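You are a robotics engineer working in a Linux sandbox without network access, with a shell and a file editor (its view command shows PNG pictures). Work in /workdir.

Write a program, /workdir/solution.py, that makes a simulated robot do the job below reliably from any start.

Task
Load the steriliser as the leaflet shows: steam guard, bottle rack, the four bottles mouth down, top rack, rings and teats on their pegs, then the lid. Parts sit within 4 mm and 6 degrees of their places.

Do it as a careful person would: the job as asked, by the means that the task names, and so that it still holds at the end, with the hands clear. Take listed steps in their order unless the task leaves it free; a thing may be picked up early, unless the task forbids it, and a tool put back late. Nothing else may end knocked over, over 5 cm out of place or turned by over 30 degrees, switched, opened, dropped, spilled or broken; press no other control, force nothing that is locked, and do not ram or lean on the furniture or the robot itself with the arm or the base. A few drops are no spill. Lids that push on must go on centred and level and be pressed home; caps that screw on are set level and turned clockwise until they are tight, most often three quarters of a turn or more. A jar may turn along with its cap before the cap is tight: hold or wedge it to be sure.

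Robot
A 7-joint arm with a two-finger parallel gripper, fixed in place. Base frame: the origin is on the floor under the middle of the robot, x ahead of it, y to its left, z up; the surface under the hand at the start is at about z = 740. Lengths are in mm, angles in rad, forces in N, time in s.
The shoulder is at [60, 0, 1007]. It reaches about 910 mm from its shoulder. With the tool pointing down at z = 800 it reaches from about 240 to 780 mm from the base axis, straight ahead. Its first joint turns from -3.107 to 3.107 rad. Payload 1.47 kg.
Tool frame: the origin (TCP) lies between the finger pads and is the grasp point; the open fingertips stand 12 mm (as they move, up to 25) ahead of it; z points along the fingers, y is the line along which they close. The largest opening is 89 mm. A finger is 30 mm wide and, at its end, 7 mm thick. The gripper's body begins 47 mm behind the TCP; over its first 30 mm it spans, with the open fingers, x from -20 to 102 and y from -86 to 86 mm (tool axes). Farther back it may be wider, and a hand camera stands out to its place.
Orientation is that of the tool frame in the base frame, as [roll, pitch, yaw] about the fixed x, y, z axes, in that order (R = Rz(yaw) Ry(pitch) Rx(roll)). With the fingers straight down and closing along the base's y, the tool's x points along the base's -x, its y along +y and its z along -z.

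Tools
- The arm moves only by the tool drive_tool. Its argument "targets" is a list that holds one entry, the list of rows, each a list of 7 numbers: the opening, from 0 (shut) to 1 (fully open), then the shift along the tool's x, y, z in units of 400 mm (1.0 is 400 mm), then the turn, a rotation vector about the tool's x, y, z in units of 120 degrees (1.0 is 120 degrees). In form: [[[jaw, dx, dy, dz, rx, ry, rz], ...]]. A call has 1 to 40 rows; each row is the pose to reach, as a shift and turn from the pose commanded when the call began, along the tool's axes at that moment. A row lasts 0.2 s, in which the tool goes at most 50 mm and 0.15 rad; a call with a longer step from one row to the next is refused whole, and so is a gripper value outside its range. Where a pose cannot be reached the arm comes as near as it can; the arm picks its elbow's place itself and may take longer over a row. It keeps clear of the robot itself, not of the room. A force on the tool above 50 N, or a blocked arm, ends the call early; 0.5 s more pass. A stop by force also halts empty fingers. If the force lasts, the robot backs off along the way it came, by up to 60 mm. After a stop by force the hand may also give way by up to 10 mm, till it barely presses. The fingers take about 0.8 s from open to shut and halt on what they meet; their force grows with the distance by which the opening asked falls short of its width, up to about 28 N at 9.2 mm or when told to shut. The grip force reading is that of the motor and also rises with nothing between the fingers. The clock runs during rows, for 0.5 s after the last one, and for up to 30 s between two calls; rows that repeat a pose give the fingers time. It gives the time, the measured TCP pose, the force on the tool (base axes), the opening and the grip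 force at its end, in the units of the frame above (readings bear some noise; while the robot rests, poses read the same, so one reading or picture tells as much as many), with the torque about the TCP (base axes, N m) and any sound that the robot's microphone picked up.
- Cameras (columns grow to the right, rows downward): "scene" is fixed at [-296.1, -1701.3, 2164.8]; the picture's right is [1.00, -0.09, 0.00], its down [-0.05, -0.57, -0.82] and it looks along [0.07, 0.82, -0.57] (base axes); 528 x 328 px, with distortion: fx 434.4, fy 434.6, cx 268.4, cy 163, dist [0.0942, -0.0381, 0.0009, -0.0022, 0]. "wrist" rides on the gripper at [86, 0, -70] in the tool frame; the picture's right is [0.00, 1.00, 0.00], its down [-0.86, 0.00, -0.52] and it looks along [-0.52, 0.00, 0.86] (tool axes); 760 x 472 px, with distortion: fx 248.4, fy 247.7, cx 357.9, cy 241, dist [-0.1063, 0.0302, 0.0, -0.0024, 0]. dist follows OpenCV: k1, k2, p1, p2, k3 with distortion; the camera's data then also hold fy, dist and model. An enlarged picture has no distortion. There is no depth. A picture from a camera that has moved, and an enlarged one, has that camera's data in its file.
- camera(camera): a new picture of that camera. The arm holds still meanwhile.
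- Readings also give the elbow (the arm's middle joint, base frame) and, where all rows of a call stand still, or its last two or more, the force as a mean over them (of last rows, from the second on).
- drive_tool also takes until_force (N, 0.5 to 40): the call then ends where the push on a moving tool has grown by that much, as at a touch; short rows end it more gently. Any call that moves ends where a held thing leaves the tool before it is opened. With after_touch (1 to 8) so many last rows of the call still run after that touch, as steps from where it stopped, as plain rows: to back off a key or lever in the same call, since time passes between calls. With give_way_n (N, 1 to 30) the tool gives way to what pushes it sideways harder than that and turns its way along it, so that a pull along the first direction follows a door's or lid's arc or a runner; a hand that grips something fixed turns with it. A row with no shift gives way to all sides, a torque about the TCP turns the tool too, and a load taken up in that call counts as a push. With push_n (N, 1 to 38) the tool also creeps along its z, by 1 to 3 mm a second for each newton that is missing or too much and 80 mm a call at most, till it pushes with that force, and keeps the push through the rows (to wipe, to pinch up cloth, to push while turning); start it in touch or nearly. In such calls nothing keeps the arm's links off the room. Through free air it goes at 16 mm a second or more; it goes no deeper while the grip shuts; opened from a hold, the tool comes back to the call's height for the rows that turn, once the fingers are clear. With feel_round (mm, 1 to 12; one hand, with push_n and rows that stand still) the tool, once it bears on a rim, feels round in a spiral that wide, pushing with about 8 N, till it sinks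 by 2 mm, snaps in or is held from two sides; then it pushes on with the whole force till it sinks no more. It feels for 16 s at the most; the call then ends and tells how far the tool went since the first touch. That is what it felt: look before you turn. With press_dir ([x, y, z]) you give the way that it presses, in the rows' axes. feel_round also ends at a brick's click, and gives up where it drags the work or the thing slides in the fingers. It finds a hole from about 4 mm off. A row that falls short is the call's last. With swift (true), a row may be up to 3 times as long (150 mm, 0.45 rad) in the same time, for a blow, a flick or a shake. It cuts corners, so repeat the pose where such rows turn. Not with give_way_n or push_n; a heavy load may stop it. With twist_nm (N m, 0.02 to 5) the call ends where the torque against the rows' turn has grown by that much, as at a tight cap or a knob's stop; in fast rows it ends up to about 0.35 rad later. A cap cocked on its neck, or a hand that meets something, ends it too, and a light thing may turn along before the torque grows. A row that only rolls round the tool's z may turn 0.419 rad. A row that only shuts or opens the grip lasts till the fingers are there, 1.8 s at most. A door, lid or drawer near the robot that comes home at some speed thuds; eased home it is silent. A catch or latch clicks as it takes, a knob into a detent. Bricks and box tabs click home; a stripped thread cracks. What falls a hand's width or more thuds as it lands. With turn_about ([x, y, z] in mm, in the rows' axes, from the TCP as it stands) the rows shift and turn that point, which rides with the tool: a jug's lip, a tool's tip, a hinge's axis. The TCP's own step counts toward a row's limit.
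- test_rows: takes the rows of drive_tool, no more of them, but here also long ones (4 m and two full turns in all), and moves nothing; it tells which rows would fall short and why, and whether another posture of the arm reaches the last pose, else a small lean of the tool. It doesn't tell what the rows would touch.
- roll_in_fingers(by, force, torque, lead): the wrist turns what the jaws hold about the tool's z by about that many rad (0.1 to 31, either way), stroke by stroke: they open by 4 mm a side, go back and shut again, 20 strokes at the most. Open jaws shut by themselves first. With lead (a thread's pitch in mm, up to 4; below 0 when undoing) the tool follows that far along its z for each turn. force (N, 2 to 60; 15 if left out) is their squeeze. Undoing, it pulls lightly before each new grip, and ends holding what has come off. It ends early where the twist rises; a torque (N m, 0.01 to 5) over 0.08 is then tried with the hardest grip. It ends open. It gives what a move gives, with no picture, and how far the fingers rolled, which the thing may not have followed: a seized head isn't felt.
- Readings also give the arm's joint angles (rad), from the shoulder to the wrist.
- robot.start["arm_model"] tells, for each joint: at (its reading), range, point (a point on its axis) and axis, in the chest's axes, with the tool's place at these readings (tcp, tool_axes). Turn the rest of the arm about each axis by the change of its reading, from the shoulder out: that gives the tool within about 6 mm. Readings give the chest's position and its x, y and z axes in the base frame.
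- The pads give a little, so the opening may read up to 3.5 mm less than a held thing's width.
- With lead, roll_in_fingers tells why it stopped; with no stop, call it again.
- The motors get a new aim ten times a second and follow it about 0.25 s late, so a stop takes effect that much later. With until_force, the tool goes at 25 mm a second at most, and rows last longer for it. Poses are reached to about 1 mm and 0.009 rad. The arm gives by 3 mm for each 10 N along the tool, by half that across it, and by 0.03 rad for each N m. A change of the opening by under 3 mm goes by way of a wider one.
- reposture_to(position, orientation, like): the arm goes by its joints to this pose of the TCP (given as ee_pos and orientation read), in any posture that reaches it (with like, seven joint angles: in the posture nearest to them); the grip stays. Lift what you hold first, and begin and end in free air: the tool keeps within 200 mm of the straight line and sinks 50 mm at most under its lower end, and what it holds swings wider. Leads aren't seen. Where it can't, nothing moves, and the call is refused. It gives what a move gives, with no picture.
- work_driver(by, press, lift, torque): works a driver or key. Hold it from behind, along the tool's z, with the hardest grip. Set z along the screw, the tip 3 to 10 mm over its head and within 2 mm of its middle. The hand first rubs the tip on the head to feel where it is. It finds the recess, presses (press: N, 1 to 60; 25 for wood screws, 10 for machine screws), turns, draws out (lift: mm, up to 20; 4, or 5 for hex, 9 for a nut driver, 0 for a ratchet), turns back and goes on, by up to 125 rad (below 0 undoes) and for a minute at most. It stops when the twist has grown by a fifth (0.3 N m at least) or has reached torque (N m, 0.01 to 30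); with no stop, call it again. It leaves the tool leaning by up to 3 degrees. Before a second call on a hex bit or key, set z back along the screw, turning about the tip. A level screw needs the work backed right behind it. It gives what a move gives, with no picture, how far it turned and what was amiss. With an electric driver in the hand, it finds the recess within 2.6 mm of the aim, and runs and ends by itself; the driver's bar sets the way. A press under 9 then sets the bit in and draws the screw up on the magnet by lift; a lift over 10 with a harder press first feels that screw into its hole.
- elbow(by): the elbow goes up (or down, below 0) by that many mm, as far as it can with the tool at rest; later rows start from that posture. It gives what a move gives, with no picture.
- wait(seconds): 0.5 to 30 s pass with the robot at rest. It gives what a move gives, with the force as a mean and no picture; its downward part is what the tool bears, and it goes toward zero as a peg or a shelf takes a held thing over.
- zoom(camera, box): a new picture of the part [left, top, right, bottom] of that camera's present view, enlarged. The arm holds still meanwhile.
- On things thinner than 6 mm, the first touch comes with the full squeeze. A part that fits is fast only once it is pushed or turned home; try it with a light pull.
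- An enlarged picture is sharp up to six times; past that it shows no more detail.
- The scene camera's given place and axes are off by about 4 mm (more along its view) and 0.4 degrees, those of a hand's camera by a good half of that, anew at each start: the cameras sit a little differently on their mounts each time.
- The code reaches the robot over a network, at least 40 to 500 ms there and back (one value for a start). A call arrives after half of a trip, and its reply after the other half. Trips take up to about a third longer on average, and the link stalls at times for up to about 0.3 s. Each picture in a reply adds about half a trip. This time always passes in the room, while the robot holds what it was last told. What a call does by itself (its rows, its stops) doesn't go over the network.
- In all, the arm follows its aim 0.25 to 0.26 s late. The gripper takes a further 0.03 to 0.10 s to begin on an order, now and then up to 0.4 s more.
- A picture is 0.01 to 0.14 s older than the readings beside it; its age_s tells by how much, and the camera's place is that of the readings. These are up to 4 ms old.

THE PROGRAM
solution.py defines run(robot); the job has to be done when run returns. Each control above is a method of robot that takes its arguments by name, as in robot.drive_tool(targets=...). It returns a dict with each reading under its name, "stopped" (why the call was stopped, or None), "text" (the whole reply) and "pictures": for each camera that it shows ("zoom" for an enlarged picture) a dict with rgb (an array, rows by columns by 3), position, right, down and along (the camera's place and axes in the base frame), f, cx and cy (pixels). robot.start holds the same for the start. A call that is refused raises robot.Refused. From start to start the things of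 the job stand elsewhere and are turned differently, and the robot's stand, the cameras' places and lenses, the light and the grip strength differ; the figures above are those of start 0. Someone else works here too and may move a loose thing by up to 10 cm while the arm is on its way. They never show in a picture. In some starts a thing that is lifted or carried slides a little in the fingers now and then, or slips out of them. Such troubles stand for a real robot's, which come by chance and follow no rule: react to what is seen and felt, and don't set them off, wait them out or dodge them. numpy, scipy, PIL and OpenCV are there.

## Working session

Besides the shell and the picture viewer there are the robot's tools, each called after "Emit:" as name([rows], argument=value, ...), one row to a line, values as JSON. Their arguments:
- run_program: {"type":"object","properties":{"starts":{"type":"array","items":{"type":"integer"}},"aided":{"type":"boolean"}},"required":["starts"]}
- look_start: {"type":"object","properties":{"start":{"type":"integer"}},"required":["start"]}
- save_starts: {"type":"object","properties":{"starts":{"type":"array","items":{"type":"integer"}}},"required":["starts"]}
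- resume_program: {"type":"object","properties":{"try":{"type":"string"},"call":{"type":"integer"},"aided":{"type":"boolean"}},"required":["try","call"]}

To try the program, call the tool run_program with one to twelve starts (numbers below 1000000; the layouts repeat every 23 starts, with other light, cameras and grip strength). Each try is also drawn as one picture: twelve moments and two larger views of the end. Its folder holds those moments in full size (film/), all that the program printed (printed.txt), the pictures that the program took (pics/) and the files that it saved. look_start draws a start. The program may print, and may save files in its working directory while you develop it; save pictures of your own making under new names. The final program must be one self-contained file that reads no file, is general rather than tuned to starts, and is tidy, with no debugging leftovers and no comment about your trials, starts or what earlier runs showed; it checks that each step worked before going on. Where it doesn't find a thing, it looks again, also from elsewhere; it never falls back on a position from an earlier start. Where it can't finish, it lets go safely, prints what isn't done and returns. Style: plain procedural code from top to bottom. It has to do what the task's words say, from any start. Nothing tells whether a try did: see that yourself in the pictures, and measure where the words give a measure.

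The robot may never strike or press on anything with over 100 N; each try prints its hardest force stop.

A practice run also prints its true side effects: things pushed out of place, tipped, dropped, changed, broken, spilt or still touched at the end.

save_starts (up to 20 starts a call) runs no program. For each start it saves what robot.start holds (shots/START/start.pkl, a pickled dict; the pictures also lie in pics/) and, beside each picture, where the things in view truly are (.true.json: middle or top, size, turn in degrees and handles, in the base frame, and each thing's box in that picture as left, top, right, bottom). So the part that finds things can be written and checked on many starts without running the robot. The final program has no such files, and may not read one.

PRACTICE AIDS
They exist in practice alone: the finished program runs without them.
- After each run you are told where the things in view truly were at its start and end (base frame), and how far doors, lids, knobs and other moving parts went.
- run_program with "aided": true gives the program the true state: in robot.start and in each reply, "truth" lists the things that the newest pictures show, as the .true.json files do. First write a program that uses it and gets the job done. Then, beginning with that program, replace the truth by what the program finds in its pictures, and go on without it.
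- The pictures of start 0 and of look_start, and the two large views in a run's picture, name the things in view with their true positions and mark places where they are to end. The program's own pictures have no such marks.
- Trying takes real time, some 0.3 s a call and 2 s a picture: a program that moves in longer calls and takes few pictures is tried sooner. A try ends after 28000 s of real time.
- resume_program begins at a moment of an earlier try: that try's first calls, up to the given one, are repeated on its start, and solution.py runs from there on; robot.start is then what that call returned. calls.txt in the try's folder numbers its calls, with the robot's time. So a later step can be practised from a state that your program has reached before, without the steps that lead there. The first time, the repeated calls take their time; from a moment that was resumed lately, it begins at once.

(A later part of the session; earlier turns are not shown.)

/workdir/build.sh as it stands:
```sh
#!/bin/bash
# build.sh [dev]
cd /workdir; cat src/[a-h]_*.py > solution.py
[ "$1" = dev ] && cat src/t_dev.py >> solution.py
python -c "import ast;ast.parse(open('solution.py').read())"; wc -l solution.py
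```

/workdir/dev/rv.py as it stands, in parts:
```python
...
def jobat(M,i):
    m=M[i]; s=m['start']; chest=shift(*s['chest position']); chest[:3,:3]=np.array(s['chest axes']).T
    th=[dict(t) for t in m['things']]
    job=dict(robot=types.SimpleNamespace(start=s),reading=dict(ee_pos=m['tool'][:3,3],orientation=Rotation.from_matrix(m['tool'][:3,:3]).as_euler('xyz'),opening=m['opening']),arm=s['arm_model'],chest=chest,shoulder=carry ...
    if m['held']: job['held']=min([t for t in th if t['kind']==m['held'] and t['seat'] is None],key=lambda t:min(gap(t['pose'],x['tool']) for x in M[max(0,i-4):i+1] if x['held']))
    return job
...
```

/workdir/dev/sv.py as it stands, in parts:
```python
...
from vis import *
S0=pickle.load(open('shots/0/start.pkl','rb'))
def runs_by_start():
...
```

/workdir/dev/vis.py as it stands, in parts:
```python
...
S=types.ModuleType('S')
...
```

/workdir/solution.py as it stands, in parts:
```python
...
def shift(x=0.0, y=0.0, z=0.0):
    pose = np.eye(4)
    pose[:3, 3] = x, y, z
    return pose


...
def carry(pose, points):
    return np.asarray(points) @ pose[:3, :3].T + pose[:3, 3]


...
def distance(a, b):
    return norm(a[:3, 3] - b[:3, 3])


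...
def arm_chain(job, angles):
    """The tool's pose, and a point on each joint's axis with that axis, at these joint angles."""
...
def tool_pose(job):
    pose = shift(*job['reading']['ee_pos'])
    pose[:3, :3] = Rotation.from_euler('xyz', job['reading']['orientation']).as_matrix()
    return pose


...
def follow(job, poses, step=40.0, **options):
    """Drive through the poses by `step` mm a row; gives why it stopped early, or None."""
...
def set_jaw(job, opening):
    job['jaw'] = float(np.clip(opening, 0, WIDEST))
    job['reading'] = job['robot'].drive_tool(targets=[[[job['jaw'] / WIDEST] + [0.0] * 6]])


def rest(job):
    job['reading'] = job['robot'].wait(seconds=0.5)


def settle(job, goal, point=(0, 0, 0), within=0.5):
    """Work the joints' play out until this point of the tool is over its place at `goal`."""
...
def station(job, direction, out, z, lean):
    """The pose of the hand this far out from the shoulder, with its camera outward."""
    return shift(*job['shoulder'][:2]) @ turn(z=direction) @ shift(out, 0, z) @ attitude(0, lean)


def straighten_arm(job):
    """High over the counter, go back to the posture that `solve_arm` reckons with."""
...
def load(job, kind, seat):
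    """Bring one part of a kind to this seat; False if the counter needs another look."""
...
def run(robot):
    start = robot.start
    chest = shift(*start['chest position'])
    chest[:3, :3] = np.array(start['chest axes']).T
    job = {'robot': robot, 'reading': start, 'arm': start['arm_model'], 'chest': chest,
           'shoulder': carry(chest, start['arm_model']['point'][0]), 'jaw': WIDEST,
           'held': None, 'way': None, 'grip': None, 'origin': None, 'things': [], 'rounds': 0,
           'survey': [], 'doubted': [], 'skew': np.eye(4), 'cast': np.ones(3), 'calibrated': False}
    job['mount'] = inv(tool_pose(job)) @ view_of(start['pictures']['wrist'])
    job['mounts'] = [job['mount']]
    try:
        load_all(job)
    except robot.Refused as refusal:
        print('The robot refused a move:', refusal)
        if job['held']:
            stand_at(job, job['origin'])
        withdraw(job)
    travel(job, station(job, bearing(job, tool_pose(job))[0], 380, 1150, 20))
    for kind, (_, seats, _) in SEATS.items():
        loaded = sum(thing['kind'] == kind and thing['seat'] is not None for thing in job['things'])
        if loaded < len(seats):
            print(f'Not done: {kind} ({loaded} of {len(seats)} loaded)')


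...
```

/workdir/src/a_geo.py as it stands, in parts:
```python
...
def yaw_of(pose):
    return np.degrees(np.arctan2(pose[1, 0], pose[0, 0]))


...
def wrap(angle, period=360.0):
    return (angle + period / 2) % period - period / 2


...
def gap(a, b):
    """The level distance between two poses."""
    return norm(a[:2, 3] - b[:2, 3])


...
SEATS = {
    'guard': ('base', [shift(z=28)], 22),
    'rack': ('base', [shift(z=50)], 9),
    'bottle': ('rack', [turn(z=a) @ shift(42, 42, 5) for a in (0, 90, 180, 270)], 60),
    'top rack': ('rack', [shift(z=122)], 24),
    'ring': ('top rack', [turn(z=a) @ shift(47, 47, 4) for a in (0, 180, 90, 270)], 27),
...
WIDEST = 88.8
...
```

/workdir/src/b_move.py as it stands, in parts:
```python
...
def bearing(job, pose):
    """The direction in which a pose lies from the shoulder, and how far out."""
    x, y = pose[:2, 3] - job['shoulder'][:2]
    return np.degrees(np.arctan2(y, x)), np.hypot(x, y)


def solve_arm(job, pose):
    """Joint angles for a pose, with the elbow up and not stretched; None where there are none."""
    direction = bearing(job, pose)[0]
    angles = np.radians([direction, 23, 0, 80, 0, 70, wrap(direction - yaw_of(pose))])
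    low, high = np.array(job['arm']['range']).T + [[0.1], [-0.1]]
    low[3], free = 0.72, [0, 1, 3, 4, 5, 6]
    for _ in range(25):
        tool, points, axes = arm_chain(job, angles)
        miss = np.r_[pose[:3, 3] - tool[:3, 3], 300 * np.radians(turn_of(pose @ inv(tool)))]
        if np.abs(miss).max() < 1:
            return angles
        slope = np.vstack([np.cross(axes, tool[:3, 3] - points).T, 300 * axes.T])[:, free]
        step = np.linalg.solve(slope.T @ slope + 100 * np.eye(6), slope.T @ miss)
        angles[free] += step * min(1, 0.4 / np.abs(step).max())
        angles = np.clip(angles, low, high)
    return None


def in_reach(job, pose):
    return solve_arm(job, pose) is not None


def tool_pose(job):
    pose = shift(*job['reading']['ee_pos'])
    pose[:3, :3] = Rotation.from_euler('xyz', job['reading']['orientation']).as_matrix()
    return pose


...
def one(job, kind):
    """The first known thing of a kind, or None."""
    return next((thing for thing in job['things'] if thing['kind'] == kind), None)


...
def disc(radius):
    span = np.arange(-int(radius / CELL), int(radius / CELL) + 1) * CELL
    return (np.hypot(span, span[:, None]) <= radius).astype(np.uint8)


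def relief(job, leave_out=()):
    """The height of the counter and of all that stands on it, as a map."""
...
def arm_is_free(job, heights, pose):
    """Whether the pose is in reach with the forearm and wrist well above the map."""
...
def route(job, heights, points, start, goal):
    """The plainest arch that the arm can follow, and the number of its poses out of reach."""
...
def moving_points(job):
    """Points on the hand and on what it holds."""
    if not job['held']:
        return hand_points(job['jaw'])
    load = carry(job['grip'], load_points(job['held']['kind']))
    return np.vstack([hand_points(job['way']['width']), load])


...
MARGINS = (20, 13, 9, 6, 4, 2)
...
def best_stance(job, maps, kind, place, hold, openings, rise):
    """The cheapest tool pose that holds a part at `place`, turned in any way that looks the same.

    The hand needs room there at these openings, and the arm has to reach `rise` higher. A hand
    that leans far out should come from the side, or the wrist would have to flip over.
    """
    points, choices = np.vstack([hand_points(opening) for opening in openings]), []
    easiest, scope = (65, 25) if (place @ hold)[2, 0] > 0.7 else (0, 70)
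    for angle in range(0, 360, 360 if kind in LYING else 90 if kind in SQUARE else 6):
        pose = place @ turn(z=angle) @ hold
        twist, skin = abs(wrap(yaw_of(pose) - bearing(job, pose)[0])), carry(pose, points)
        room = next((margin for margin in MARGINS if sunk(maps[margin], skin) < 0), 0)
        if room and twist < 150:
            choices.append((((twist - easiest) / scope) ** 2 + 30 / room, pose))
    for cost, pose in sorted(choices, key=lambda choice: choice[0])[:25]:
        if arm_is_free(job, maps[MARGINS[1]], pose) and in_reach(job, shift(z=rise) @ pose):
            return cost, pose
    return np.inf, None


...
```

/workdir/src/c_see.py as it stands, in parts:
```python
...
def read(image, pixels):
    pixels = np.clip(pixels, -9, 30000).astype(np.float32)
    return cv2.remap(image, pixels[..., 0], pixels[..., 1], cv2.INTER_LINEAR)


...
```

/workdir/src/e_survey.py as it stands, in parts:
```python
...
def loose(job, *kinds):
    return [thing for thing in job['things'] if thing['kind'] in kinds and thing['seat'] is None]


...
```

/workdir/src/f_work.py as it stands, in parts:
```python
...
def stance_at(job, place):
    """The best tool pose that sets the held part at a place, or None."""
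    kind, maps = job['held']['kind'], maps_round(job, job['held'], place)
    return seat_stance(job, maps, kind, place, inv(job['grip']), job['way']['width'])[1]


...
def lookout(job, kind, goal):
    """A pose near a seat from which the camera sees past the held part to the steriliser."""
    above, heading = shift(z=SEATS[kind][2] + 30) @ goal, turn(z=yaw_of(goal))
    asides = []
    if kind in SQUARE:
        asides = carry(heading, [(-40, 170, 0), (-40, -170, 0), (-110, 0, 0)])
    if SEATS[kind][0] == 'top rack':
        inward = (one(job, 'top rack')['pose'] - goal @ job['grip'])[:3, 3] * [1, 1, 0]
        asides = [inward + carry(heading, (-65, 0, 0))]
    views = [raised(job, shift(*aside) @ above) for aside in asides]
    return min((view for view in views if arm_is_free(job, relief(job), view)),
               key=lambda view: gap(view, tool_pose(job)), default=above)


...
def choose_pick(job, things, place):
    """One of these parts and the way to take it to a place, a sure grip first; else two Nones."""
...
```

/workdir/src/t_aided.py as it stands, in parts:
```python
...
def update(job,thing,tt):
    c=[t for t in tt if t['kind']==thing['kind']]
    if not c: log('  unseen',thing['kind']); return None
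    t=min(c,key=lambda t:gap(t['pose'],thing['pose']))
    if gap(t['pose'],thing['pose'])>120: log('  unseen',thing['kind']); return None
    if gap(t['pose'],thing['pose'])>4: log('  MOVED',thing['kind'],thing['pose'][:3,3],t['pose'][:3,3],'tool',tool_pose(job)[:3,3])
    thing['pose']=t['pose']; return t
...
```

View /workdir/runs/041_start174/film.png

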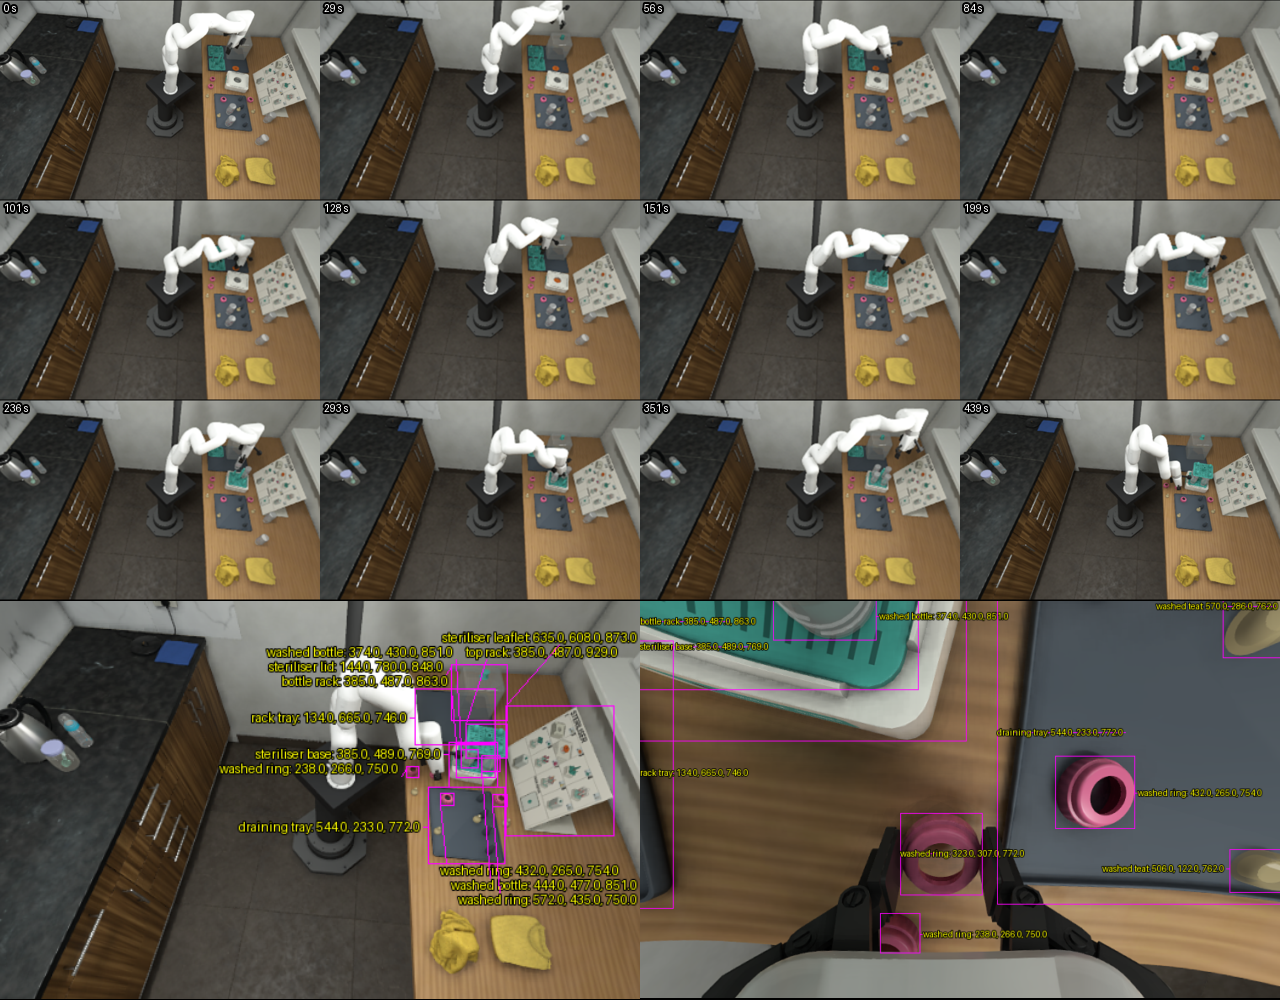

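```bash
cd /workdir; export OMP_NUM_THREADS=1; cat > src/t_sing.py <<'E'


def sig(job,q):
    tool,points,axes=arm_chain(job,np.array(q))
    return np.linalg.svd(np.vstack([np.cross(axes,tool[:3,3]-points).T,300*axes.T]),compute_uv=False)[-1]
def load_all(job):
    np.set_printoptions(precision=2,suppress=True,linewidth=200)
    straighten_arm(job)
    follow(job,[station(job,a,400,1150,25) for a in range(30,-131,-20)])
    for q2,q4,q6 in ((0.2,2.6,0.3),(0.016,2.8,0.33),(0.016,2.8,0.15),(0.016,2.8,0.06),(0.016,2.5,-0.02),(0.016,2.65,-0.02),(0.1,2.8,-0.02),(0.016,2.796,-0.019)):
        straighten_arm(job)
        pose=arm_chain(job,np.array([-2.2,q2,0,q4,0,q6,0]))[0]
        follow(job,[pose]); errs=[]; F=[]
        s0=sig(job,job['reading']['joint angles'])
        for d in ((0,4,0),(0,-4,0),(0,0,0),(0,15,0),(0,0,25),(0,0,0)):
            goal=pose@shift(*d)
            follow(job,[goal],10); t=job['reading']['time_s']; settle(job,goal); errs.append(distance(tool_pose(job),goal)); F.append(round((job['reading']['time_s']-t)/0.8))
        rest(job); a=tool_pose(job); rest(job)
        print('q2 %.2f q4 %.2f q6 %.2f z %.0f sig %.0f/%.0f'%(q2,q4,q6,pose[2,3],s0,sig(job,job['reading']['joint angles'])),np.array(errs),F,'drift %.1f'%distance(a,tool_pose(job)),np.array(job['reading']['joint angles']),job['reading']['wrist_force'])
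    straighten_arm(job)
E
./build.sh; cat src/t_sing.py >> solution.py
```

```text
1481 solution.py
```

Emit:
run_program(starts=[174], aided=true)

```text
start 174: the program ran to its end; ended at 241 s after 238 calls; force stops 0; side effects: none; picture: runs/043_start174/film.png
truly, at the start (base frame, mm): steriliser base middle [385.0, 489.0, 769.0], turned -55.0 degrees; steam guard middle [275.0, 627.0, 753.0], turned 26.0 degrees; bottle rack middle [128.0, 534.0, 817.0], turned -45.0 degrees; top rack middle [4.0, 658.0, 761.0], turned -45.0 degrees; steriliser lid middle [144.0, 780.0, 848.0], turned -45.0 degrees; washed bottle middle [598.0, 117.0, 800.0], turned -112.0 degrees; washed ring middle [432.0, 265.0, 754.0], turned 41.0 degrees; washed teat middle [652.0, 361.0, 758.0], turned 164.0 degrees; washed bottle middle [761.0, 366.0, 796.0], turned 140.0 degrees; washed ring middle [225.0, 364.0, 750.0], turned -179.0 degrees; washed teat middle [320.0, 193.0, 758.0], turned -138.0 degrees; washed bottle middle [537.0, 203.0, 800.0], turned -93.0 degrees; washed ring middle [270.0, 290.0, 750.0], turned 142.0 degrees; washed teat middle [506.0, 122.0, 762.0], turned 93.0 degrees; washed bottle middle [824.0, 172.0, 796.0], turned 150.0 degrees; washed ring middle [572.0, 435.0, 750.0], turned -99.0 degrees
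truly, at the end (base frame, mm): steriliser base middle [385.0, 489.0, 769.0], turned -55.0 degrees; steam guard middle [275.0, 627.0, 753.0], turned 26.0 degrees; bottle rack middle [128.0, 534.0, 817.0], turned -45.0 degrees; top rack middle [4.0, 658.0, 761.0], turned -45.0 degrees; steriliser lid middle [144.0, 780.0, 848.0], turned -45.0 degrees; washed bottle middle [598.0, 117.0, 800.0], turned -112.0 degrees; washed ring middle [432.0, 265.0, 754.0], turned 41.0 degrees; washed bottle middle [761.0, 366.0, 796.0], turned 140.0 degrees; washed ring middle [225.0, 364.0, 750.0], turned -179.0 degrees; washed bottle middle [537.0, 203.0, 800.0], turned -93.0 degrees; washed ring middle [270.0, 290.0, 750.0], turned 142.0 degrees; washed bottle middle [824.0, 172.0, 796.0], turned 150.0 degrees; washed ring middle [572.0, 435.0, 750.0], turned -99.0 degrees
q2 0.20 q4 2.60 q6 0.30 z 743 sig 70/71 [0.48 0.23 0.41 0.35 0.55 0.77] [4, 0, 0, 0, 1, 5] drift 0.1 [-2.13  0.2  -0.06  2.6   0.03  0.3  -0.01] [0.2, -0.2, -0.3]
q2 0.02 q4 2.80 q6 0.33 z 752 sig 64/66 [0.78 0.74 0.55 0.78 0.57 0.62] [4, 4, 5, 0, 2, 3] drift 0.0 [-2.03  0.01 -0.17  2.8   0.02  0.33 -0.01] [0.4, 0.7, -0.1]
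q2 0.02 q4 2.80 q6 0.15 z 770 sig 36/37 [0.85 0.98 0.48 0.56 0.6  0.45] [1, 5, 3, 0, 1, 4] drift 0.1 [-2.08  0.02 -0.12  2.8   0.    0.15  0.  ] [-0.1, 0.6, 0.5]
q2 0.02 q4 2.80 q6 0.06 z 781 sig 24/21 [0.41 0.81 0.49 0.82 0.65 0.52] [4, 4, 2, 5, 5, 5] drift 0.0 [-1.9   0.02 -0.3   2.8   0.01  0.06  0.  ] [0.0, 0.5, 0.3]
q2 0.02 q4 2.50 q6 -0.02 z 915 sig 15/15 [0.24 0.36 1.2  0.31 0.62 0.52] [4, 1, 5, 2, 4, 1] drift 0.0 [-1.99  0.02 -0.2   2.5   0.07 -0.02 -0.06] [0.0, 0.7, -0.7]
q2 0.02 q4 2.65 q6 -0.02 z 849 sig 16/13 [0.22 1.16 0.77 0.93 0.91 0.44] [1, 5, 5, 5, 5, 1] drift 0.1 [-1.87  0.02 -0.32  2.65  0.04 -0.02 -0.04] [-0.4, 0.6, 0.4]
q2 0.10 q4 2.80 q6 -0.02 z 760 sig 17/17 [0.41 0.55 0.19 0.61 0.58 0.63] [0, 3, 3, 5, 1, 5] drift 0.0 [-2.01  0.11 -0.12  2.8   0.28 -0.02 -0.21] [0.9, -0.7, 1.0]
q2 0.02 q4 2.80 q6 -0.02 z 794 sig 11/10 [0.46 0.49 0.38 0.11 0.63 0.74] [3, 4, 1, 3, 1, 3] drift 0.0 [-1.79  0.02 -0.4   2.8   0.02 -0.02 -0.01] [0.5, -0.3, 0.3]
Not done: guard (0 of 1 loaded)
Not done: rack (0 of 1 loaded)
Not done: bottle (0 of 4 loaded)
Not done: top rack (0 of 1 loaded)
Not done: ring (0 of 4 loaded)
Not done: teat (0 of 4 loaded)
Not done: lid (0 of 1 loaded)
```

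```bash
cd /workdir; export OMP_NUM_THREADS=1; cat > src/t_sing.py <<'E'


def sig(job,q):
    tool,points,axes=arm_chain(job,np.array(q))
    return np.linalg.svd(np.vstack([np.cross(axes,tool[:3,3]-points).T,300*axes.T]),compute_uv=False)[-1]
def show(tag,r):
    print(tag,r['time_s'], r['ee_pos'], r['orientation'], 'F', r['wrist_force'], 'op', r['opening'], 'q', r['joint angles'], r['stopped'] or '')
def run(robot):
    job={'robot':robot,'reading':robot.start,'jaw':72.0}
    rest(job); show('w',job['reading']); rest(job); show('w',job['reading'])
    job['jaw']=job['reading']['opening']; home=tool_pose(job)
    set_jaw(job,0); show('shut',job['reading']); rest(job); show('w',job['reading']); rest(job); show('w',job['reading'])
    for z in (5,12,25):
        follow(job,[shift(z=z)@home],10); show('up%d'%z,job['reading']); rest(job); show('w',job['reading'])
    rest(job); show('w',job['reading'])
    for z in (60,100,150,250):
        follow(job,[shift(z=z)@home],20); show('up%d'%z,job['reading']); rest(job); show('w',job['reading'])
E
./build.sh; cat src/t_sing.py >> solution.py
```

```text
1481 solution.py
```

Emit:
resume_program(try="040_start174", call=330)

```text
start 174: the program ran to its end; ended at 455 s after 21 calls; force stops 0; side effects: steam ring1 is still touched; picture: runs/044_start174/film.png
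truly, at the start (base frame, mm): steriliser base middle [385.0, 489.0, 769.0], turned -55.0 degrees; steam guard middle [275.0, 627.0, 753.0], turned 26.0 degrees; bottle rack middle [128.0, 534.0, 817.0], turned -45.0 degrees; top rack middle [4.0, 658.0, 761.0], turned -45.0 degrees; steriliser lid middle [144.0, 780.0, 848.0], turned -45.0 degrees; washed bottle middle [598.0, 117.0, 800.0], turned -112.0 degrees; washed ring middle [432.0, 265.0, 754.0], turned 41.0 degrees; washed teat middle [652.0, 361.0, 758.0], turned 164.0 degrees; washed bottle middle [761.0, 366.0, 796.0], turned 140.0 degrees; washed ring middle [225.0, 364.0, 750.0], turned -179.0 degrees; washed teat middle [320.0, 193.0, 758.0], turned -138.0 degrees; washed bottle middle [537.0, 203.0, 800.0], turned -93.0 degrees; washed ring middle [270.0, 290.0, 750.0], turned 142.0 degrees; washed teat middle [506.0, 122.0, 762.0], turned 93.0 degrees; washed bottle middle [824.0, 172.0, 796.0], turned 150.0 degrees; washed ring middle [572.0, 435.0, 750.0], turned -99.0 degrees
truly, at the end (base frame, mm): steriliser base middle [385.0, 489.0, 769.0], turned -55.0 degrees; bottle rack middle [385.0, 487.0, 863.0], turned -55.0 degrees; top rack middle [385.0, 487.0, 929.0], turned -55.0 degrees; steriliser lid middle [107.0, 812.0, 848.0], turned -62.0 degrees; washed ring middle [432.0, 265.0, 754.0], turned 41.0 degrees; washed teat middle [652.0, 361.0, 758.0], turned 164.0 degrees; washed bottle middle [444.0, 477.0, 851.0], turned 87.0 degrees; washed ring middle [227.0, 361.0, 1002.0], turned -180.0 degrees; washed teat middle [320.0, 193.0, 758.0], turned -138.0 degrees; washed bottle middle [328.0, 498.0, 851.0], turned -89.0 degrees; washed ring middle [236.0, 266.0, 750.0], turned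 178.0 degrees; washed teat middle [506.0, 122.0, 762.0], turned 93.0 degrees; washed bottle middle [374.0, 430.0, 851.0], turned -140.0 degrees; washed ring middle [572.0, 435.0, 750.0], turned -99.0 degrees; washed teat middle [570.0, 286.0, 762.0], turned 79.0 degrees; draining tray middle [544.0, 233.0, 772.0], turned -45.0 degrees
1] [3.138, -0.346, 1.146] F [0.2, 0.8, -0.1] op 48.1 q [1.143, 0.129, -0.023, 2.786, -0.077, -0.119, 0.052] 
w 435.2 [226.5, 361.0, 768.1] [3.138, -0.346, 1.146] F [-0.1, -0.3, -0.8] op 48.1 q [1.143, 0.129, -0.023, 2.786, -0.077, -0.119, 0.052] 
w 436.3 [226.5, 361.0, 768.1] [3.138, -0.346, 1.146] F [-0.6, 0.0, 0.5] op 48.1 q [1.143, 0.129, -0.023, 2.786, -0.077, -0.119, 0.052] 
up5 437.1 [225.9, 360.4, 772.9] [3.138, -0.347, 1.146] F [-0.5, -0.6, 0.3] op 48.1 q [1.14, 0.106, -0.017, 2.791, -0.077, -0.103, 0.052] 
w 438.1 [226.0, 360.4, 772.8] [3.138, -0.346, 1.146] F [-0.2, 0.3, 0.6] op 48.1 q [1.138, 0.106, -0.017, 2.789, -0.077, -0.101, 0.052] 
up12 438.9 [227.4, 360.2, 780.2] [3.138, -0.347, 1.146] F [0.1, -1.0, 0.1] op 48.1 q [1.101, 0.075, 0.017, 2.791, -0.073, -0.073, 0.045] 
w 439.9 [227.0, 360.1, 779.7] [3.138, -0.346, 1.146] F [0.4, 1.7, 0.2] op 48.1 q [1.098, 0.077, 0.021, 2.791, -0.072, -0.073, 0.045] 
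up25 440.9 [224.3, 362.0, 792.9] [3.14, -0.344, 1.15] F [-2.9, 0.8, -1.1] op 48.1 q [1.077, 0.021, 0.063, 2.793, -0.016, -0.016, 0.005] 
w 442.0 [242.2, 355.6, 796.9] [-3.138, -0.358, 1.107] F [26.1, -9.2, 4.6] op 48.1 q [1.056, 0.016, 0.052, 2.791, 0.031, -0.023, -0.031] 
w 443.0 [247.6, 363.0, 771.6] [3.138, -0.346, 1.131] F [37.1, -9.6, -11.6] op 48.1 q [1.04, 0.131, 0.073, 2.754, 0.08, -0.093, -0.101] the arm was blocked; the commanded pose is now the measured one
up60 446.1 [127.6, 394.7, 829.1] [-3.116, -0.375, 1.381] F [-0.1, 0.1, -0.3] op 48.1 q [0.684, -0.147, 0.84, 2.763, 0.656, 0.126, -0.485] 
w 447.2 [127.6, 394.7, 829.1] [-3.116, -0.375, 1.381] F [-0.7, 0.0, -1.1] op 48.1 q [0.684, -0.147, 0.84, 2.763, 0.656, 0.126, -0.485] 
up100 449.2 [225.3, 360.7, 868.5] [3.136, -0.344, 1.143] F [-0.3, 0.6, -0.1] op 48.1 q [0.497, -0.326, 0.728, 2.737, 0.543, 0.351, -0.391] 
w 450.3 [225.1, 360.8, 868.4] [3.136, -0.344, 1.145] F [-1.0, -0.6, 0.0] op 48.1 q [0.497, -0.326, 0.728, 2.737, 0.543, 0.351, -0.391] 
up150 451.4 [227.3, 360.2, 918.1] [3.136, -0.344, 1.145] F [0.5, 0.9, -1.3] op 48.1 q [0.515, -0.475, 0.653, 2.676, 0.527, 0.56, -0.391] 
w 452.5 [227.5, 360.3, 918.1] [3.136, -0.344, 1.145] F [0.2, 0.6, -1.1] op 48.1 q [0.515, -0.475, 0.653, 2.674, 0.525, 0.56, -0.389] 
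up250 454.3 [226.9, 360.6, 1017.6] [-3.138, -0.348, 1.14] F [1.0, -0.3, 0.2] op 48.1 q [0.49, -0.632, 0.552, 2.484, 0.468, 0.908, -0.368] 
w 455.3 [226.4, 360.7, 1017.6] [-3.138, -0.347, 1.142] F [0.4, 0.4, 0.4] op 48.1 q [0.492, -0.634, 0.553, 2.485, 0.468, 0.906, -0.368]
```

```bash
cd /workdir; export OMP_NUM_THREADS=1; cat > src/t_sing.py <<'E'


def sig(job,q):
    tool,points,axes=arm_chain(job,np.array(q))
    return np.linalg.svd(np.vstack([np.cross(axes,tool[:3,3]-points).T,300*axes.T]),compute_uv=False)[-1]
def load_all(job):
    np.set_printoptions(precision=2,suppress=True,linewidth=200)
    straighten_arm(job)
    follow(job,[station(job,a,400,1150,25) for a in range(30,-71,-20)])
    for q2,q4,q6 in ((0.02,2.793,-0.016),(0,2.793,0),(0.05,2.793,-0.05),(-0.03,2.793,0.03),(0,2.793,-0.1),(0,2.793,0.06),(0,2.793,0.15),(0,2.793,0.33),(0,2.5,0),(0,2.2,0),(0,2.5,-0.13)):
        straighten_arm(job)
        pose=arm_chain(job,np.array([-1.15,q2,0,q4,0,q6,0]))[0]
        follow(job,[shift(z=-25)@pose]); rest(job); follow(job,[pose],10); F=[]; errs=[]
        q=job['reading']['joint angles']
        for _ in range(4):
            rest(job); F.append(norm(job['reading']['wrist_force'])); errs.append(distance(tool_pose(job),pose))
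        print('q2 %.2f q4 %.2f q6 %.2f z %.0f sig %.0f'%(q2,q4,q6,pose[2,3],sig(job,q)),np.array(q),'F',np.round(F),'e',np.round(errs))
    straighten_arm(job)
E
./build.sh; cat src/t_sing.py >> solution.py
```

```text
1481 solution.py
```

Emit:
run_program(starts=[174], aided=true)

```text
start 174: the program ran to its end; ended at 158 s after 115 calls; force stops 0; side effects: none; picture: runs/045_start174/film.png
truly, at the start (base frame, mm): steriliser base middle [385.0, 489.0, 769.0], turned -55.0 degrees; steam guard middle [275.0, 627.0, 753.0], turned 26.0 degrees; bottle rack middle [128.0, 534.0, 817.0], turned -45.0 degrees; top rack middle [4.0, 658.0, 761.0], turned -45.0 degrees; steriliser lid middle [144.0, 780.0, 848.0], turned -45.0 degrees; washed bottle middle [598.0, 117.0, 800.0], turned -112.0 degrees; washed ring middle [432.0, 265.0, 754.0], turned 41.0 degrees; washed teat middle [652.0, 361.0, 758.0], turned 164.0 degrees; washed bottle middle [761.0, 366.0, 796.0], turned 140.0 degrees; washed ring middle [225.0, 364.0, 750.0], turned -179.0 degrees; washed teat middle [320.0, 193.0, 758.0], turned -138.0 degrees; washed bottle middle [537.0, 203.0, 800.0], turned -93.0 degrees; washed ring middle [270.0, 290.0, 750.0], turned 142.0 degrees; washed teat middle [506.0, 122.0, 762.0], turned 93.0 degrees; washed bottle middle [824.0, 172.0, 796.0], turned 150.0 degrees; washed ring middle [572.0, 435.0, 750.0], turned -99.0 degrees
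truly, at the end (base frame, mm): steriliser base middle [385.0, 489.0, 769.0], turned -55.0 degrees; steam guard middle [275.0, 627.0, 753.0], turned 26.0 degrees; bottle rack middle [128.0, 534.0, 817.0], turned -45.0 degrees; top rack middle [4.0, 658.0, 761.0], turned -45.0 degrees; steriliser lid middle [144.0, 780.0, 848.0], turned -45.0 degrees; washed bottle middle [598.0, 117.0, 800.0], turned -112.0 degrees; washed ring middle [432.0, 265.0, 754.0], turned 41.0 degrees; washed teat middle [652.0, 361.0, 758.0], turned 164.0 degrees; washed bottle middle [761.0, 366.0, 796.0], turned 140.0 degrees; washed ring middle [225.0, 364.0, 750.0], turned -179.0 degrees; washed bottle middle [537.0, 203.0, 800.0], turned -93.0 degrees; washed ring middle [270.0, 290.0, 750.0], turned 142.0 degrees; washed teat middle [506.0, 122.0, 762.0], turned 93.0 degrees; washed bottle middle [824.0, 172.0, 796.0], turned 150.0 degrees; washed ring middle [572.0, 435.0, 750.0], turned -99.0 degrees; washed teat middle [570.0, 286.0, 762.0], turned 79.0 degrees
q2 0.02 q4 2.79 q6 -0.02 z 793 sig 12 [-1.13  0.03 -0.02  2.79  0.02 -0.02 -0.01] F [1. 1. 1. 0.] e [2. 2. 2. 2.]
q2 0.00 q4 2.79 q6 0.00 z 798 sig 17 [-1.15 -0.01  0.    2.79  0.04  0.02 -0.04] F [1. 1. 1. 1.] e [2. 2. 2. 2.]
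q2 0.05 q4 2.79 q6 -0.05 z 786 sig 10 [-1.21  0.05  0.06  2.79  0.01 -0.05 -0.01] F [1. 1. 1. 0.] e [1. 1. 1. 1.]
q2 -0.03 q4 2.79 q6 0.03 z 806 sig 20 [-1.13 -0.03 -0.01  2.79  0.06  0.04 -0.05] F [1. 1. 1. 0.] e [2. 2. 2. 2.]
q2 0.00 q4 2.79 q6 -0.10 z 815 sig 1 [-1.19 -0.01  0.02  2.8  -0.11 -0.1   0.08] F [1. 1. 1. 1.] e [1. 1. 1. 1.]
q2 0.00 q4 2.79 q6 0.06 z 789 sig 24 [-1.09  0.   -0.07  2.79 -0.05  0.07  0.04] F [1. 1. 1. 1.] e [1. 1. 1. 1.]
q2 0.00 q4 2.79 q6 0.15 z 777 sig 38 [-1.1  -0.   -0.04  2.79  0.    0.16  0.  ] F [1. 1. 1. 1.] e [1. 1. 1. 1.]
q2 0.00 q4 2.79 q6 0.33 z 759 sig 68 [-1.09  0.01 -0.06  2.79  0.    0.33 -0.01] F [1. 0. 1. 1.] e [2. 2. 2. 2.]
q2 0.00 q4 2.50 q6 0.00 z 920 sig 17 [-1.16  0.    0.    2.5  -0.07 -0.01  0.05] F [1. 1. 1. 2.] e [1. 1. 1. 1.]
q2 0.00 q4 2.20 q6 0.00 z 1077 sig 20 [-1.12 -0.   -0.04  2.2  -0.03  0.    0.02] F [1. 1. 0. 1.] e [1. 1. 1. 1.]
q2 0.00 q4 2.50 q6 -0.13 z 948 sig 2 [-1.09  0.   -0.06  2.5  -0.01 -0.12  0.01] F [1. 1. 1. 1.] e [2. 2. 2. 2.]
Not done: guard (0 of 1 loaded)
Not done: rack (0 of 1 loaded)
Not done: bottle (0 of 4 loaded)
Not done: top rack (0 of 1 loaded)
Not done: ring (0 of 4 loaded)
Not done: teat (0 of 4 loaded)
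Not done: lid (0 of 1 loaded)
```

```bash
cd /workdir; export OMP_NUM_THREADS=1; cat > src/t_sing.py <<'E'


def show(tag,r):
    print(tag,r['time_s'], np.round(r['ee_pos']), 'F', np.round(r['wrist_force']), 'M',r['moment'], 'op', r['opening'], 'q', np.round(r['joint angles'],2), r['stopped'] or '')
def run(robot):
    np.set_printoptions(suppress=True)
    job={'robot':robot,'reading':robot.start,'jaw':72.0}
    rest(job); show('w',job['reading'])
    job['jaw']=job['reading']['opening']; home=tool_pose(job)
    for z in (5,12,25):
        follow(job,[shift(z=z)@home],10); rest(job)
    for _ in range(3):
        show('open w',job['reading']); rest(job)
    follow(job,[home],10); settle(job,home)
    set_jaw(job,0); rest(job)
    follow(job,[shift(z=12)@home],10)
    for _ in range(5): rest(job)
    show('held 12',job['reading'])
    follow(job,[shift(z=25)@home],10)
    for _ in range(3):
        show('held 25',job['reading']); rest(job)
E
./build.sh; cat src/t_sing.py >> solution.py
```

```text
1481 solution.py
```

Emit:
resume_program(try="040_start174", call=330)

```text
start 174: the program ran to its end; ended at 456 s after 24 calls; force stops 0; side effects: steam ring1 is still touched; picture: runs/046_start174/film.png
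truly, at the start (base frame, mm): steriliser base middle [385.0, 489.0, 769.0], turned -55.0 degrees; steam guard middle [275.0, 627.0, 753.0], turned 26.0 degrees; bottle rack middle [128.0, 534.0, 817.0], turned -45.0 degrees; top rack middle [4.0, 658.0, 761.0], turned -45.0 degrees; steriliser lid middle [144.0, 780.0, 848.0], turned -45.0 degrees; washed bottle middle [598.0, 117.0, 800.0], turned -112.0 degrees; washed ring middle [432.0, 265.0, 754.0], turned 41.0 degrees; washed teat middle [652.0, 361.0, 758.0], turned 164.0 degrees; washed bottle middle [761.0, 366.0, 796.0], turned 140.0 degrees; washed ring middle [225.0, 364.0, 750.0], turned -179.0 degrees; washed teat middle [320.0, 193.0, 758.0], turned -138.0 degrees; washed bottle middle [537.0, 203.0, 800.0], turned -93.0 degrees; washed ring middle [270.0, 290.0, 750.0], turned 142.0 degrees; washed teat middle [506.0, 122.0, 762.0], turned 93.0 degrees; washed bottle middle [824.0, 172.0, 796.0], turned 150.0 degrees; washed ring middle [572.0, 435.0, 750.0], turned -99.0 degrees
truly, at the end (base frame, mm): steriliser base middle [385.0, 489.0, 769.0], turned -55.0 degrees; bottle rack middle [385.0, 487.0, 863.0], turned -55.0 degrees; top rack middle [385.0, 487.0, 929.0], turned -55.0 degrees; steriliser lid middle [144.0, 780.0, 848.0], turned -45.0 degrees; washed ring middle [432.0, 265.0, 754.0], turned 41.0 degrees; washed bottle middle [444.0, 477.0, 851.0], turned 87.0 degrees; washed ring middle [299.0, 326.0, 775.0], turned 170.0 degrees; washed teat middle [320.0, 193.0, 758.0], turned -138.0 degrees; washed ring middle [270.0, 290.0, 750.0], turned 142.0 degrees; washed bottle middle [374.0, 430.0, 851.0], turned -140.0 degrees; washed ring middle [572.0, 435.0, 750.0], turned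 -99.0 degrees; draining tray middle [544.0, 233.0, 772.0], turned -45.0 degrees; rack tray middle [134.0, 665.0, 746.0], turned -45.0 degrees; steriliser leaflet middle [635.0, 608.0, 873.0], turned -45.0 degrees
w 431.4 [226. 361. 768.] F [ 0. -0.  1.] M [0.01, -0.02, -0.02] op 71.9 q [ 1.14  0.13 -0.02  2.79 -0.08 -0.12  0.05] 
open w 437.1 [227. 361. 793.] F [0. 0. 0.] M [-0.03, 0.0, 0.01] op 71.9 q [ 1.07  0.02  0.06  2.79 -0.01 -0.02  0.  ] 
open w 438.2 [227. 361. 793.] F [ 0. -1. -0.] M [0.07, 0.01, 0.01] op 71.9 q [ 1.07  0.02  0.06  2.79 -0.01 -0.02  0.  ] 
open w 439.2 [227. 361. 793.] F [-0. -0.  0.] M [0.03, 0.01, 0.04] op 71.9 q [ 1.07  0.02  0.06  2.79 -0.01 -0.02  0.  ] 
held 12 451.4 [227. 361. 780.] F [-1.  0. -2.] M [0.02, 0.0, -0.02] op 48.3 q [ 1.12  0.08  0.01  2.79 -0.04 -0.07  0.02] 
held 25 452.3 [226. 361. 792.] F [0. 0. 0.] M [0.02, 0.04, -0.05] op 48.3 q [ 1.1   0.02  0.04  2.79 -0.02 -0.02  0.  ] 
held 25 453.4 [228. 361. 793.] F [ 2. -1. -0.] M [0.05, 0.18, 0.06] op 48.3 q [ 1.1   0.02  0.02  2.79 -0.04 -0.02  0.02] 
held 25 454.5 [200. 371. 789.] F [-31.  12.  -5.] M [-0.92, -2.82, -1.0] op 48.3 q [ 1.11  0.03  0.1   2.79  0.02 -0.02 -0.04]
```

```bash
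cd /workdir; export OMP_NUM_THREADS=1; cat > src/t_sing.py <<'E'


def sig(job,q):
    tool,points,axes=arm_chain(job,np.array(q))
    return np.linalg.svd(np.vstack([np.cross(axes,tool[:3,3]-points).T,300*axes.T]),compute_uv=False)[-1]
def run(robot):
    import pickle
    np.set_printoptions(precision=2,suppress=True,linewidth=200)
    s=START
    chest=shift(*s['chest position']); chest[:3,:3]=np.array(s['chest axes']).T
    job={'robot':robot,'reading':robot.start,'jaw':72.0,'arm':s['arm_model'],'chest':chest,'shoulder':carry(chest,s['arm_model']['point'][0]),'things':[],'held':None}
    rest(job); home=tool_pose(job)
    set_jaw(job,0); rest(job)
    follow(job,[shift(z=300)@home],30)
    straighten_arm(job)
    follow(job,[station(job,a,400,1150,25) for a in range(50,-71,-20)])
    for q2,q4,q6 in TESTS:
        straighten_arm(job)
        pose=arm_chain(job,np.array([-1.15,q2,0,q4,0,q6,0]))[0]
        follow(job,[pose]); F=[]
        q=job['reading']['joint angles']
        for _ in range(7):
            rest(job); F.append(norm(job['reading']['wrist_force'][:2]))
            if F[-1]>6: break
        print('%.2f %.2f %.2f z%.0f s%.0f'%(q2,q4,q6,pose[2,3],sig(job,q)),np.array(q)[[2,4]],np.round(F).astype(int),'BAD' if max(F)>3 else '','' if job['reading']['opening']>40 else 'lost')
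    straighten_arm(job)
E
python - <<'E'
import pickle
s=pickle.load(open('shots/0/start.pkl','rb'))
import json
open('src/t_start.py','w').write('START='+repr({k:(s[k]) for k in('chest position','chest axes','arm_model')}).replace('array','np.array')+'\n')
E
./build.sh; cat src/t_sing.py src/t_start.py >> solution.py; echo "TESTS=[(0.02,2.79,-0.02),(0,2.79,-0.1),(0,2.79,-0.25),(0,2.79,0.06),(0,2.79,0.15),(0,2.79,0.33),(0.06,2.79,0),(-0.06,2.79,0),(0.15,2.79,0),(-0.15,2.79,0),(0,2.5,0),(0,2.2,0),(0,3.0,0),(0,3.0,0.14),(0,2.5,-0.13),(0,2.5,0.64),(0.4,2.3,0)]" >> solution.py
```

```text
1481 solution.py
```

Emit:
resume_program(try="040_start174", call=330)

```text
start 174: the program ran to its end; ended at 670 s after 175 calls; force stops 1, the hardest at 51 N; side effects: steam ring1 is still touched; picture: runs/047_start174/film.png
truly, at the start (base frame, mm): steriliser base middle [385.0, 489.0, 769.0], turned -55.0 degrees; steam guard middle [275.0, 627.0, 753.0], turned 26.0 degrees; bottle rack middle [128.0, 534.0, 817.0], turned -45.0 degrees; top rack middle [4.0, 658.0, 761.0], turned -45.0 degrees; steriliser lid middle [144.0, 780.0, 848.0], turned -45.0 degrees; washed bottle middle [598.0, 117.0, 800.0], turned -112.0 degrees; washed ring middle [432.0, 265.0, 754.0], turned 41.0 degrees; washed teat middle [652.0, 361.0, 758.0], turned 164.0 degrees; washed bottle middle [761.0, 366.0, 796.0], turned 140.0 degrees; washed ring middle [225.0, 364.0, 750.0], turned -179.0 degrees; washed teat middle [320.0, 193.0, 758.0], turned -138.0 degrees; washed bottle middle [537.0, 203.0, 800.0], turned -93.0 degrees; washed ring middle [270.0, 290.0, 750.0], turned 142.0 degrees; washed teat middle [506.0, 122.0, 762.0], turned 93.0 degrees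; washed bottle middle [824.0, 172.0, 796.0], turned 150.0 degrees; washed ring middle [572.0, 435.0, 750.0], turned -99.0 degrees
truly, at the end (base frame, mm): steriliser base middle [385.0, 489.0, 769.0], turned -55.0 degrees; bottle rack middle [385.0, 487.0, 863.0], turned -55.0 degrees; top rack middle [385.0, 487.0, 929.0], turned -55.0 degrees; steriliser lid middle [144.0, 780.0, 848.0], turned -45.0 degrees; washed ring middle [432.0, 265.0, 754.0], turned 41.0 degrees; washed teat middle [652.0, 361.0, 758.0], turned 164.0 degrees; washed bottle middle [444.0, 477.0, 851.0], turned 87.0 degrees; washed ring middle [226.0, -369.0, 1132.0], turned 48.0 degrees; washed ring middle [270.0, 290.0, 750.0], turned 142.0 degrees; washed teat middle [506.0, 122.0, 762.0], turned 93.0 degrees; washed bottle middle [374.0, 430.0, 851.0], turned -140.0 degrees; washed ring middle [572.0, 435.0, 750.0], turned -99.0 degrees; washed teat middle [570.0, 286.0, 762.0], turned 79.0 degrees
0.02 2.79 -0.02 z795 s10 [-0.07 -0.  ] [ 4 33] BAD 
0.00 2.79 -0.10 z816 s1 [-0.06 -0.12] [7] BAD 
0.00 2.79 -0.25 z844 s17 [0.08 0.02] [0 0 0 1 0 1 0]  
0.00 2.79 0.06 z790 s22 [-0.03 -0.01] [1 0 0 1 1 0 0]  
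0.00 2.79 0.15 z778 s36 [-0.04  0.02] [1 0 1 0 1 1 0]  
0.00 2.79 0.33 z760 s67 [-0.04  0.01] [1 1 0 1 1 0 0]  
0.06 2.79 0.00 z776 s16 [-0.07  0.04] [1 1 0 1 1 1 0]  
-0.06 2.79 0.00 z824 s18 [-0.05 -0.01] [0 1 0 2 4 0 5] BAD 
0.15 2.79 0.00 z742 s27 [-0.01  0.04] [0 1 0 0 0 1 1]  
-0.15 2.79 0.00 z861 s28 [-0.   -0.06] [0 1 1 1 1 1 0]  
0.00 2.50 0.00 z920 s18 [-0.04 -0.01] [1 1 1 1 0 1 1]  
0.00 2.20 0.00 z1077 s21 [-0.05  0.04] [1 0 1 1 1 1 1]  
0.00 3.00 0.00 z738 s8 [-0.02  0.03] [41] BAD 
0.00 3.00 0.14 z725 s30 [-0.09 -0.01] [1 1 0 1 0 1 0]  
0.00 2.50 -0.13 z948 s1 [-0.06  0.03] [1 1 1 1 1 0 0]  
0.00 2.50 0.64 z825 s115 [-0.04 -0.01] [1 0 1 0 0 1 1]  
0.40 2.30 0.00 z789 s55 [-0.01  0.08] [1 1 0 1 1 1 1]
```

```bash
cd /workdir/dev; export OMP_NUM_THREADS=1; python - <<'E'
from ed import *
import inspect; print(inspect.getsource(sub))
E
cd /workdir; python - <<'E'
p='src/b_move.py'; s=open(p).read()
def sub(a,b):
    global s
    assert s.count(a)==1,a; s=s.replace(a,b)
sub('''def solve_arm(job, pose):''','''def leverage(tool, points, axes):
    """How each joint shifts and turns the tool, with a turn counted on a lever of 300 mm."""
    return np.vstack([np.cross(axes, tool[:3, 3] - points).T, 300 * axes.T])


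def solve_arm(job, pose):''')
sub('''        slope = np.vstack([np.cross(axes, tool[:3, 3] - points).T, 300 * axes.T])[:, free]
''','''        slope = leverage(tool, points, axes)[:, free]
''')
sub('''def tool_pose(job):''','''def steady(job, pose):
    """Whether a pose is in reach and far from the singular postures where a loaded arm shakes."""
    angles = solve_arm(job, pose)
    return angles is not None and norm(leverage(*arm_chain(job, angles)), -2) > 35


def tool_pose(job):''')
sub('''        if arm_is_free(job, maps[MARGINS[1]], pose) and in_reach(job, shift(z=rise) @ pose):
''','''        stages = (shift(z=z) @ pose for z in (0, rise / 2, rise))
        if arm_is_free(job, maps[MARGINS[1]], pose) and all(steady(job, stage) for stage in stages):
''')
open(p,'w').write(s)
p='src/f_work.py'; s=open(p).read()
sub('''    return min((view for view in views if arm_is_free(job, relief(job), view)),
               key=lambda view: gap(view, tool_pose(job)), default=above)
''','''    views = [view for view in views if arm_is_free(job, relief(job), view) and steady(job, view)]
    return min(views, key=lambda view: gap(view, tool_pose(job)), default=above)
''')
open(p,'w').write(s)
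E
cat > dev/plan3.py <<'E'
from rv import *
from sing import sig
import time
# offline: plan all picks of each layout with and without the steadiness rule
runs={}
for d in sorted(glob.glob('runs/0[23]*')):
    if int(d[5:8])>=26 and os.path.exists(d+'/meta.pkl'): runs[int(d.split('start')[1])%23]=d
print(sorted(runs))
new=S.steady
def plan(M):
    i=next(k for k,m in enumerate(M) if m['tag'] in ('look_at','still_there')); job=jobat(M,i); job['jaw']=WIDEST; job['calibrated']=True
    out=[]
    for kind,(on,seats,entry) in SEATS.items():
        for seat in seats:
            place=one(job,on)['pose']@seat
            th,way=choose_pick(job,loose(job,kind),place)
            if th is None: out.append((kind+':NONE',0)); break
            T=way['pose']; job.update(held=th,way=way,grip=inv(T)@th['pose'])
            job['reading']=dict(ee_pos=(shift(z=30)@T)[:3,3],orientation=Rotation.from_matrix(T[:3,:3]).as_euler('xyz'))
            G=stance_at(job,place)
            if G is None: out.append((kind+':NOSEAT',0)); job['held']=None; th['pose']=place; th['seat']=seat; continue
            L=lookout(job,kind,G) if kind!='lid' else shift(z=entry+12)@G
            R=route(job,cv2.dilate(relief(job),disc(20)),moving_points(job),tool_pose(job),L)[0]; bad=sum(not in_reach(job,p) for p in R)
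            qs=[solve_arm(job,p) for p in (T,shift(z=25)@T,shift(z=65)@T,L,G,shift(z=entry+12)@G)]
            out.append(('%s:c%.0f l%.0f/%.0f>%.0f%s%s'%(kind[:2],way['cost'],np.degrees(np.arcsin(T[2,0])),wrap(yaw_of(T)-bearing(job,T)[0]),wrap(yaw_of(G)-bearing(job,G)[0]),'!'*bad,'LR' if way['cost']>=100 else ''),min(sig(job,q) for q in qs if q is not None),round(gap(L,G))))
            job['held']=None; th['pose']=G@job['grip']; th['seat']=seat
    return out
for lay,d in sorted(runs.items()):
    M=pickle.load(open(d+'/meta.pkl','rb')); s=pickle.load(open(d+'/start.pkl','rb'))
    for m in M: m['start']=s
    S.steady=S.in_reach; a=plan(M); S.steady=new; b=plan(M)
    print(lay,d[5:],'min sig %.0f>%.0f'%(min(x[1] for x in a),min(x[1] for x in b)),'; '.join('%s s%.0f => %s s%.0f'%(x[0],x[1],y[0],y[1])+(' L%s>%s'%(x[2:],y[2:]) if abs(sum(x[2:])-sum(y[2:]))>30 else '') for x,y in zip(a,b) if x[0]!=y[0] or 'NO' in y[0] or x[2:]!=y[2:]),flush=True)
E
time python dev/plan3.py
```

```text
def sub(f,a,b):
    f='/workdir/src/'+f; s=open(f).read(); assert s.count(a)==1,(f,a,s.count(a)); open(f,'w').write(s.replace(a,b))

[0, 1, 2, 3, 4, 5, 6, 7, 12, 13, 14, 16, 17, 18, 19, 20, 21, 22]
0 036_start161 min sig 52>52 
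1 037_start162 min sig 22>35 ri:c1 l20/-0>35 s22 => ri:c1 l20/-24>35 s35
2 036_start163 min sig 39>42 ri:c3 l40/-14>34 s39 => ri:c3 l40/-20>34 s42
3 036_start164 min sig 38>38 
4 036_start165 min sig 37>37 te:c3 l40/4>-86 s37 => te:c3 l-17/-146>-54 s48
5 032_start28 min sig 46>41 gu:c3 l-17/-128>2 s54 => gu:c1 l-10/-140>2 s41
6 032_start29 min sig 50>50 
7 035_start145 min sig 38>38 
12 026_start127 min sig 46>46 
13 036_start151 min sig 41>41 
14 026_start129 min sig 24>43 te:c2 l30/-4>-2 s24 => te:c0 l10/74>-8 s85
16 026_start131 min sig 30>35 ri:c1 l20/23>-38 s30 => ri:c1 l20/29>-38 s35
17 036_start155 min sig 42>42 
18 036_start156 min sig 49>49 
19 039_start157 min sig 19>37 ri:c1 l20/-3>-30 s19 => ri:c1 l20/27>-30 s37
20 036_start158 min sig 44>44 
21 036_start159 min sig 47>47 
22 039_start160 min sig 49>49 
real	4m48.700s
user	4m41.535s
sys	0m6.875s
```

```bash
cd /workdir; ./build.sh; awk 'length>100' solution.py; cp solution.py solution_048.py; ./build.sh dev; df -h . | tail -1
```

```text
1493 solution.py
1552 solution.py
/dev/vda        252G  2.5G   79G   4% /
```

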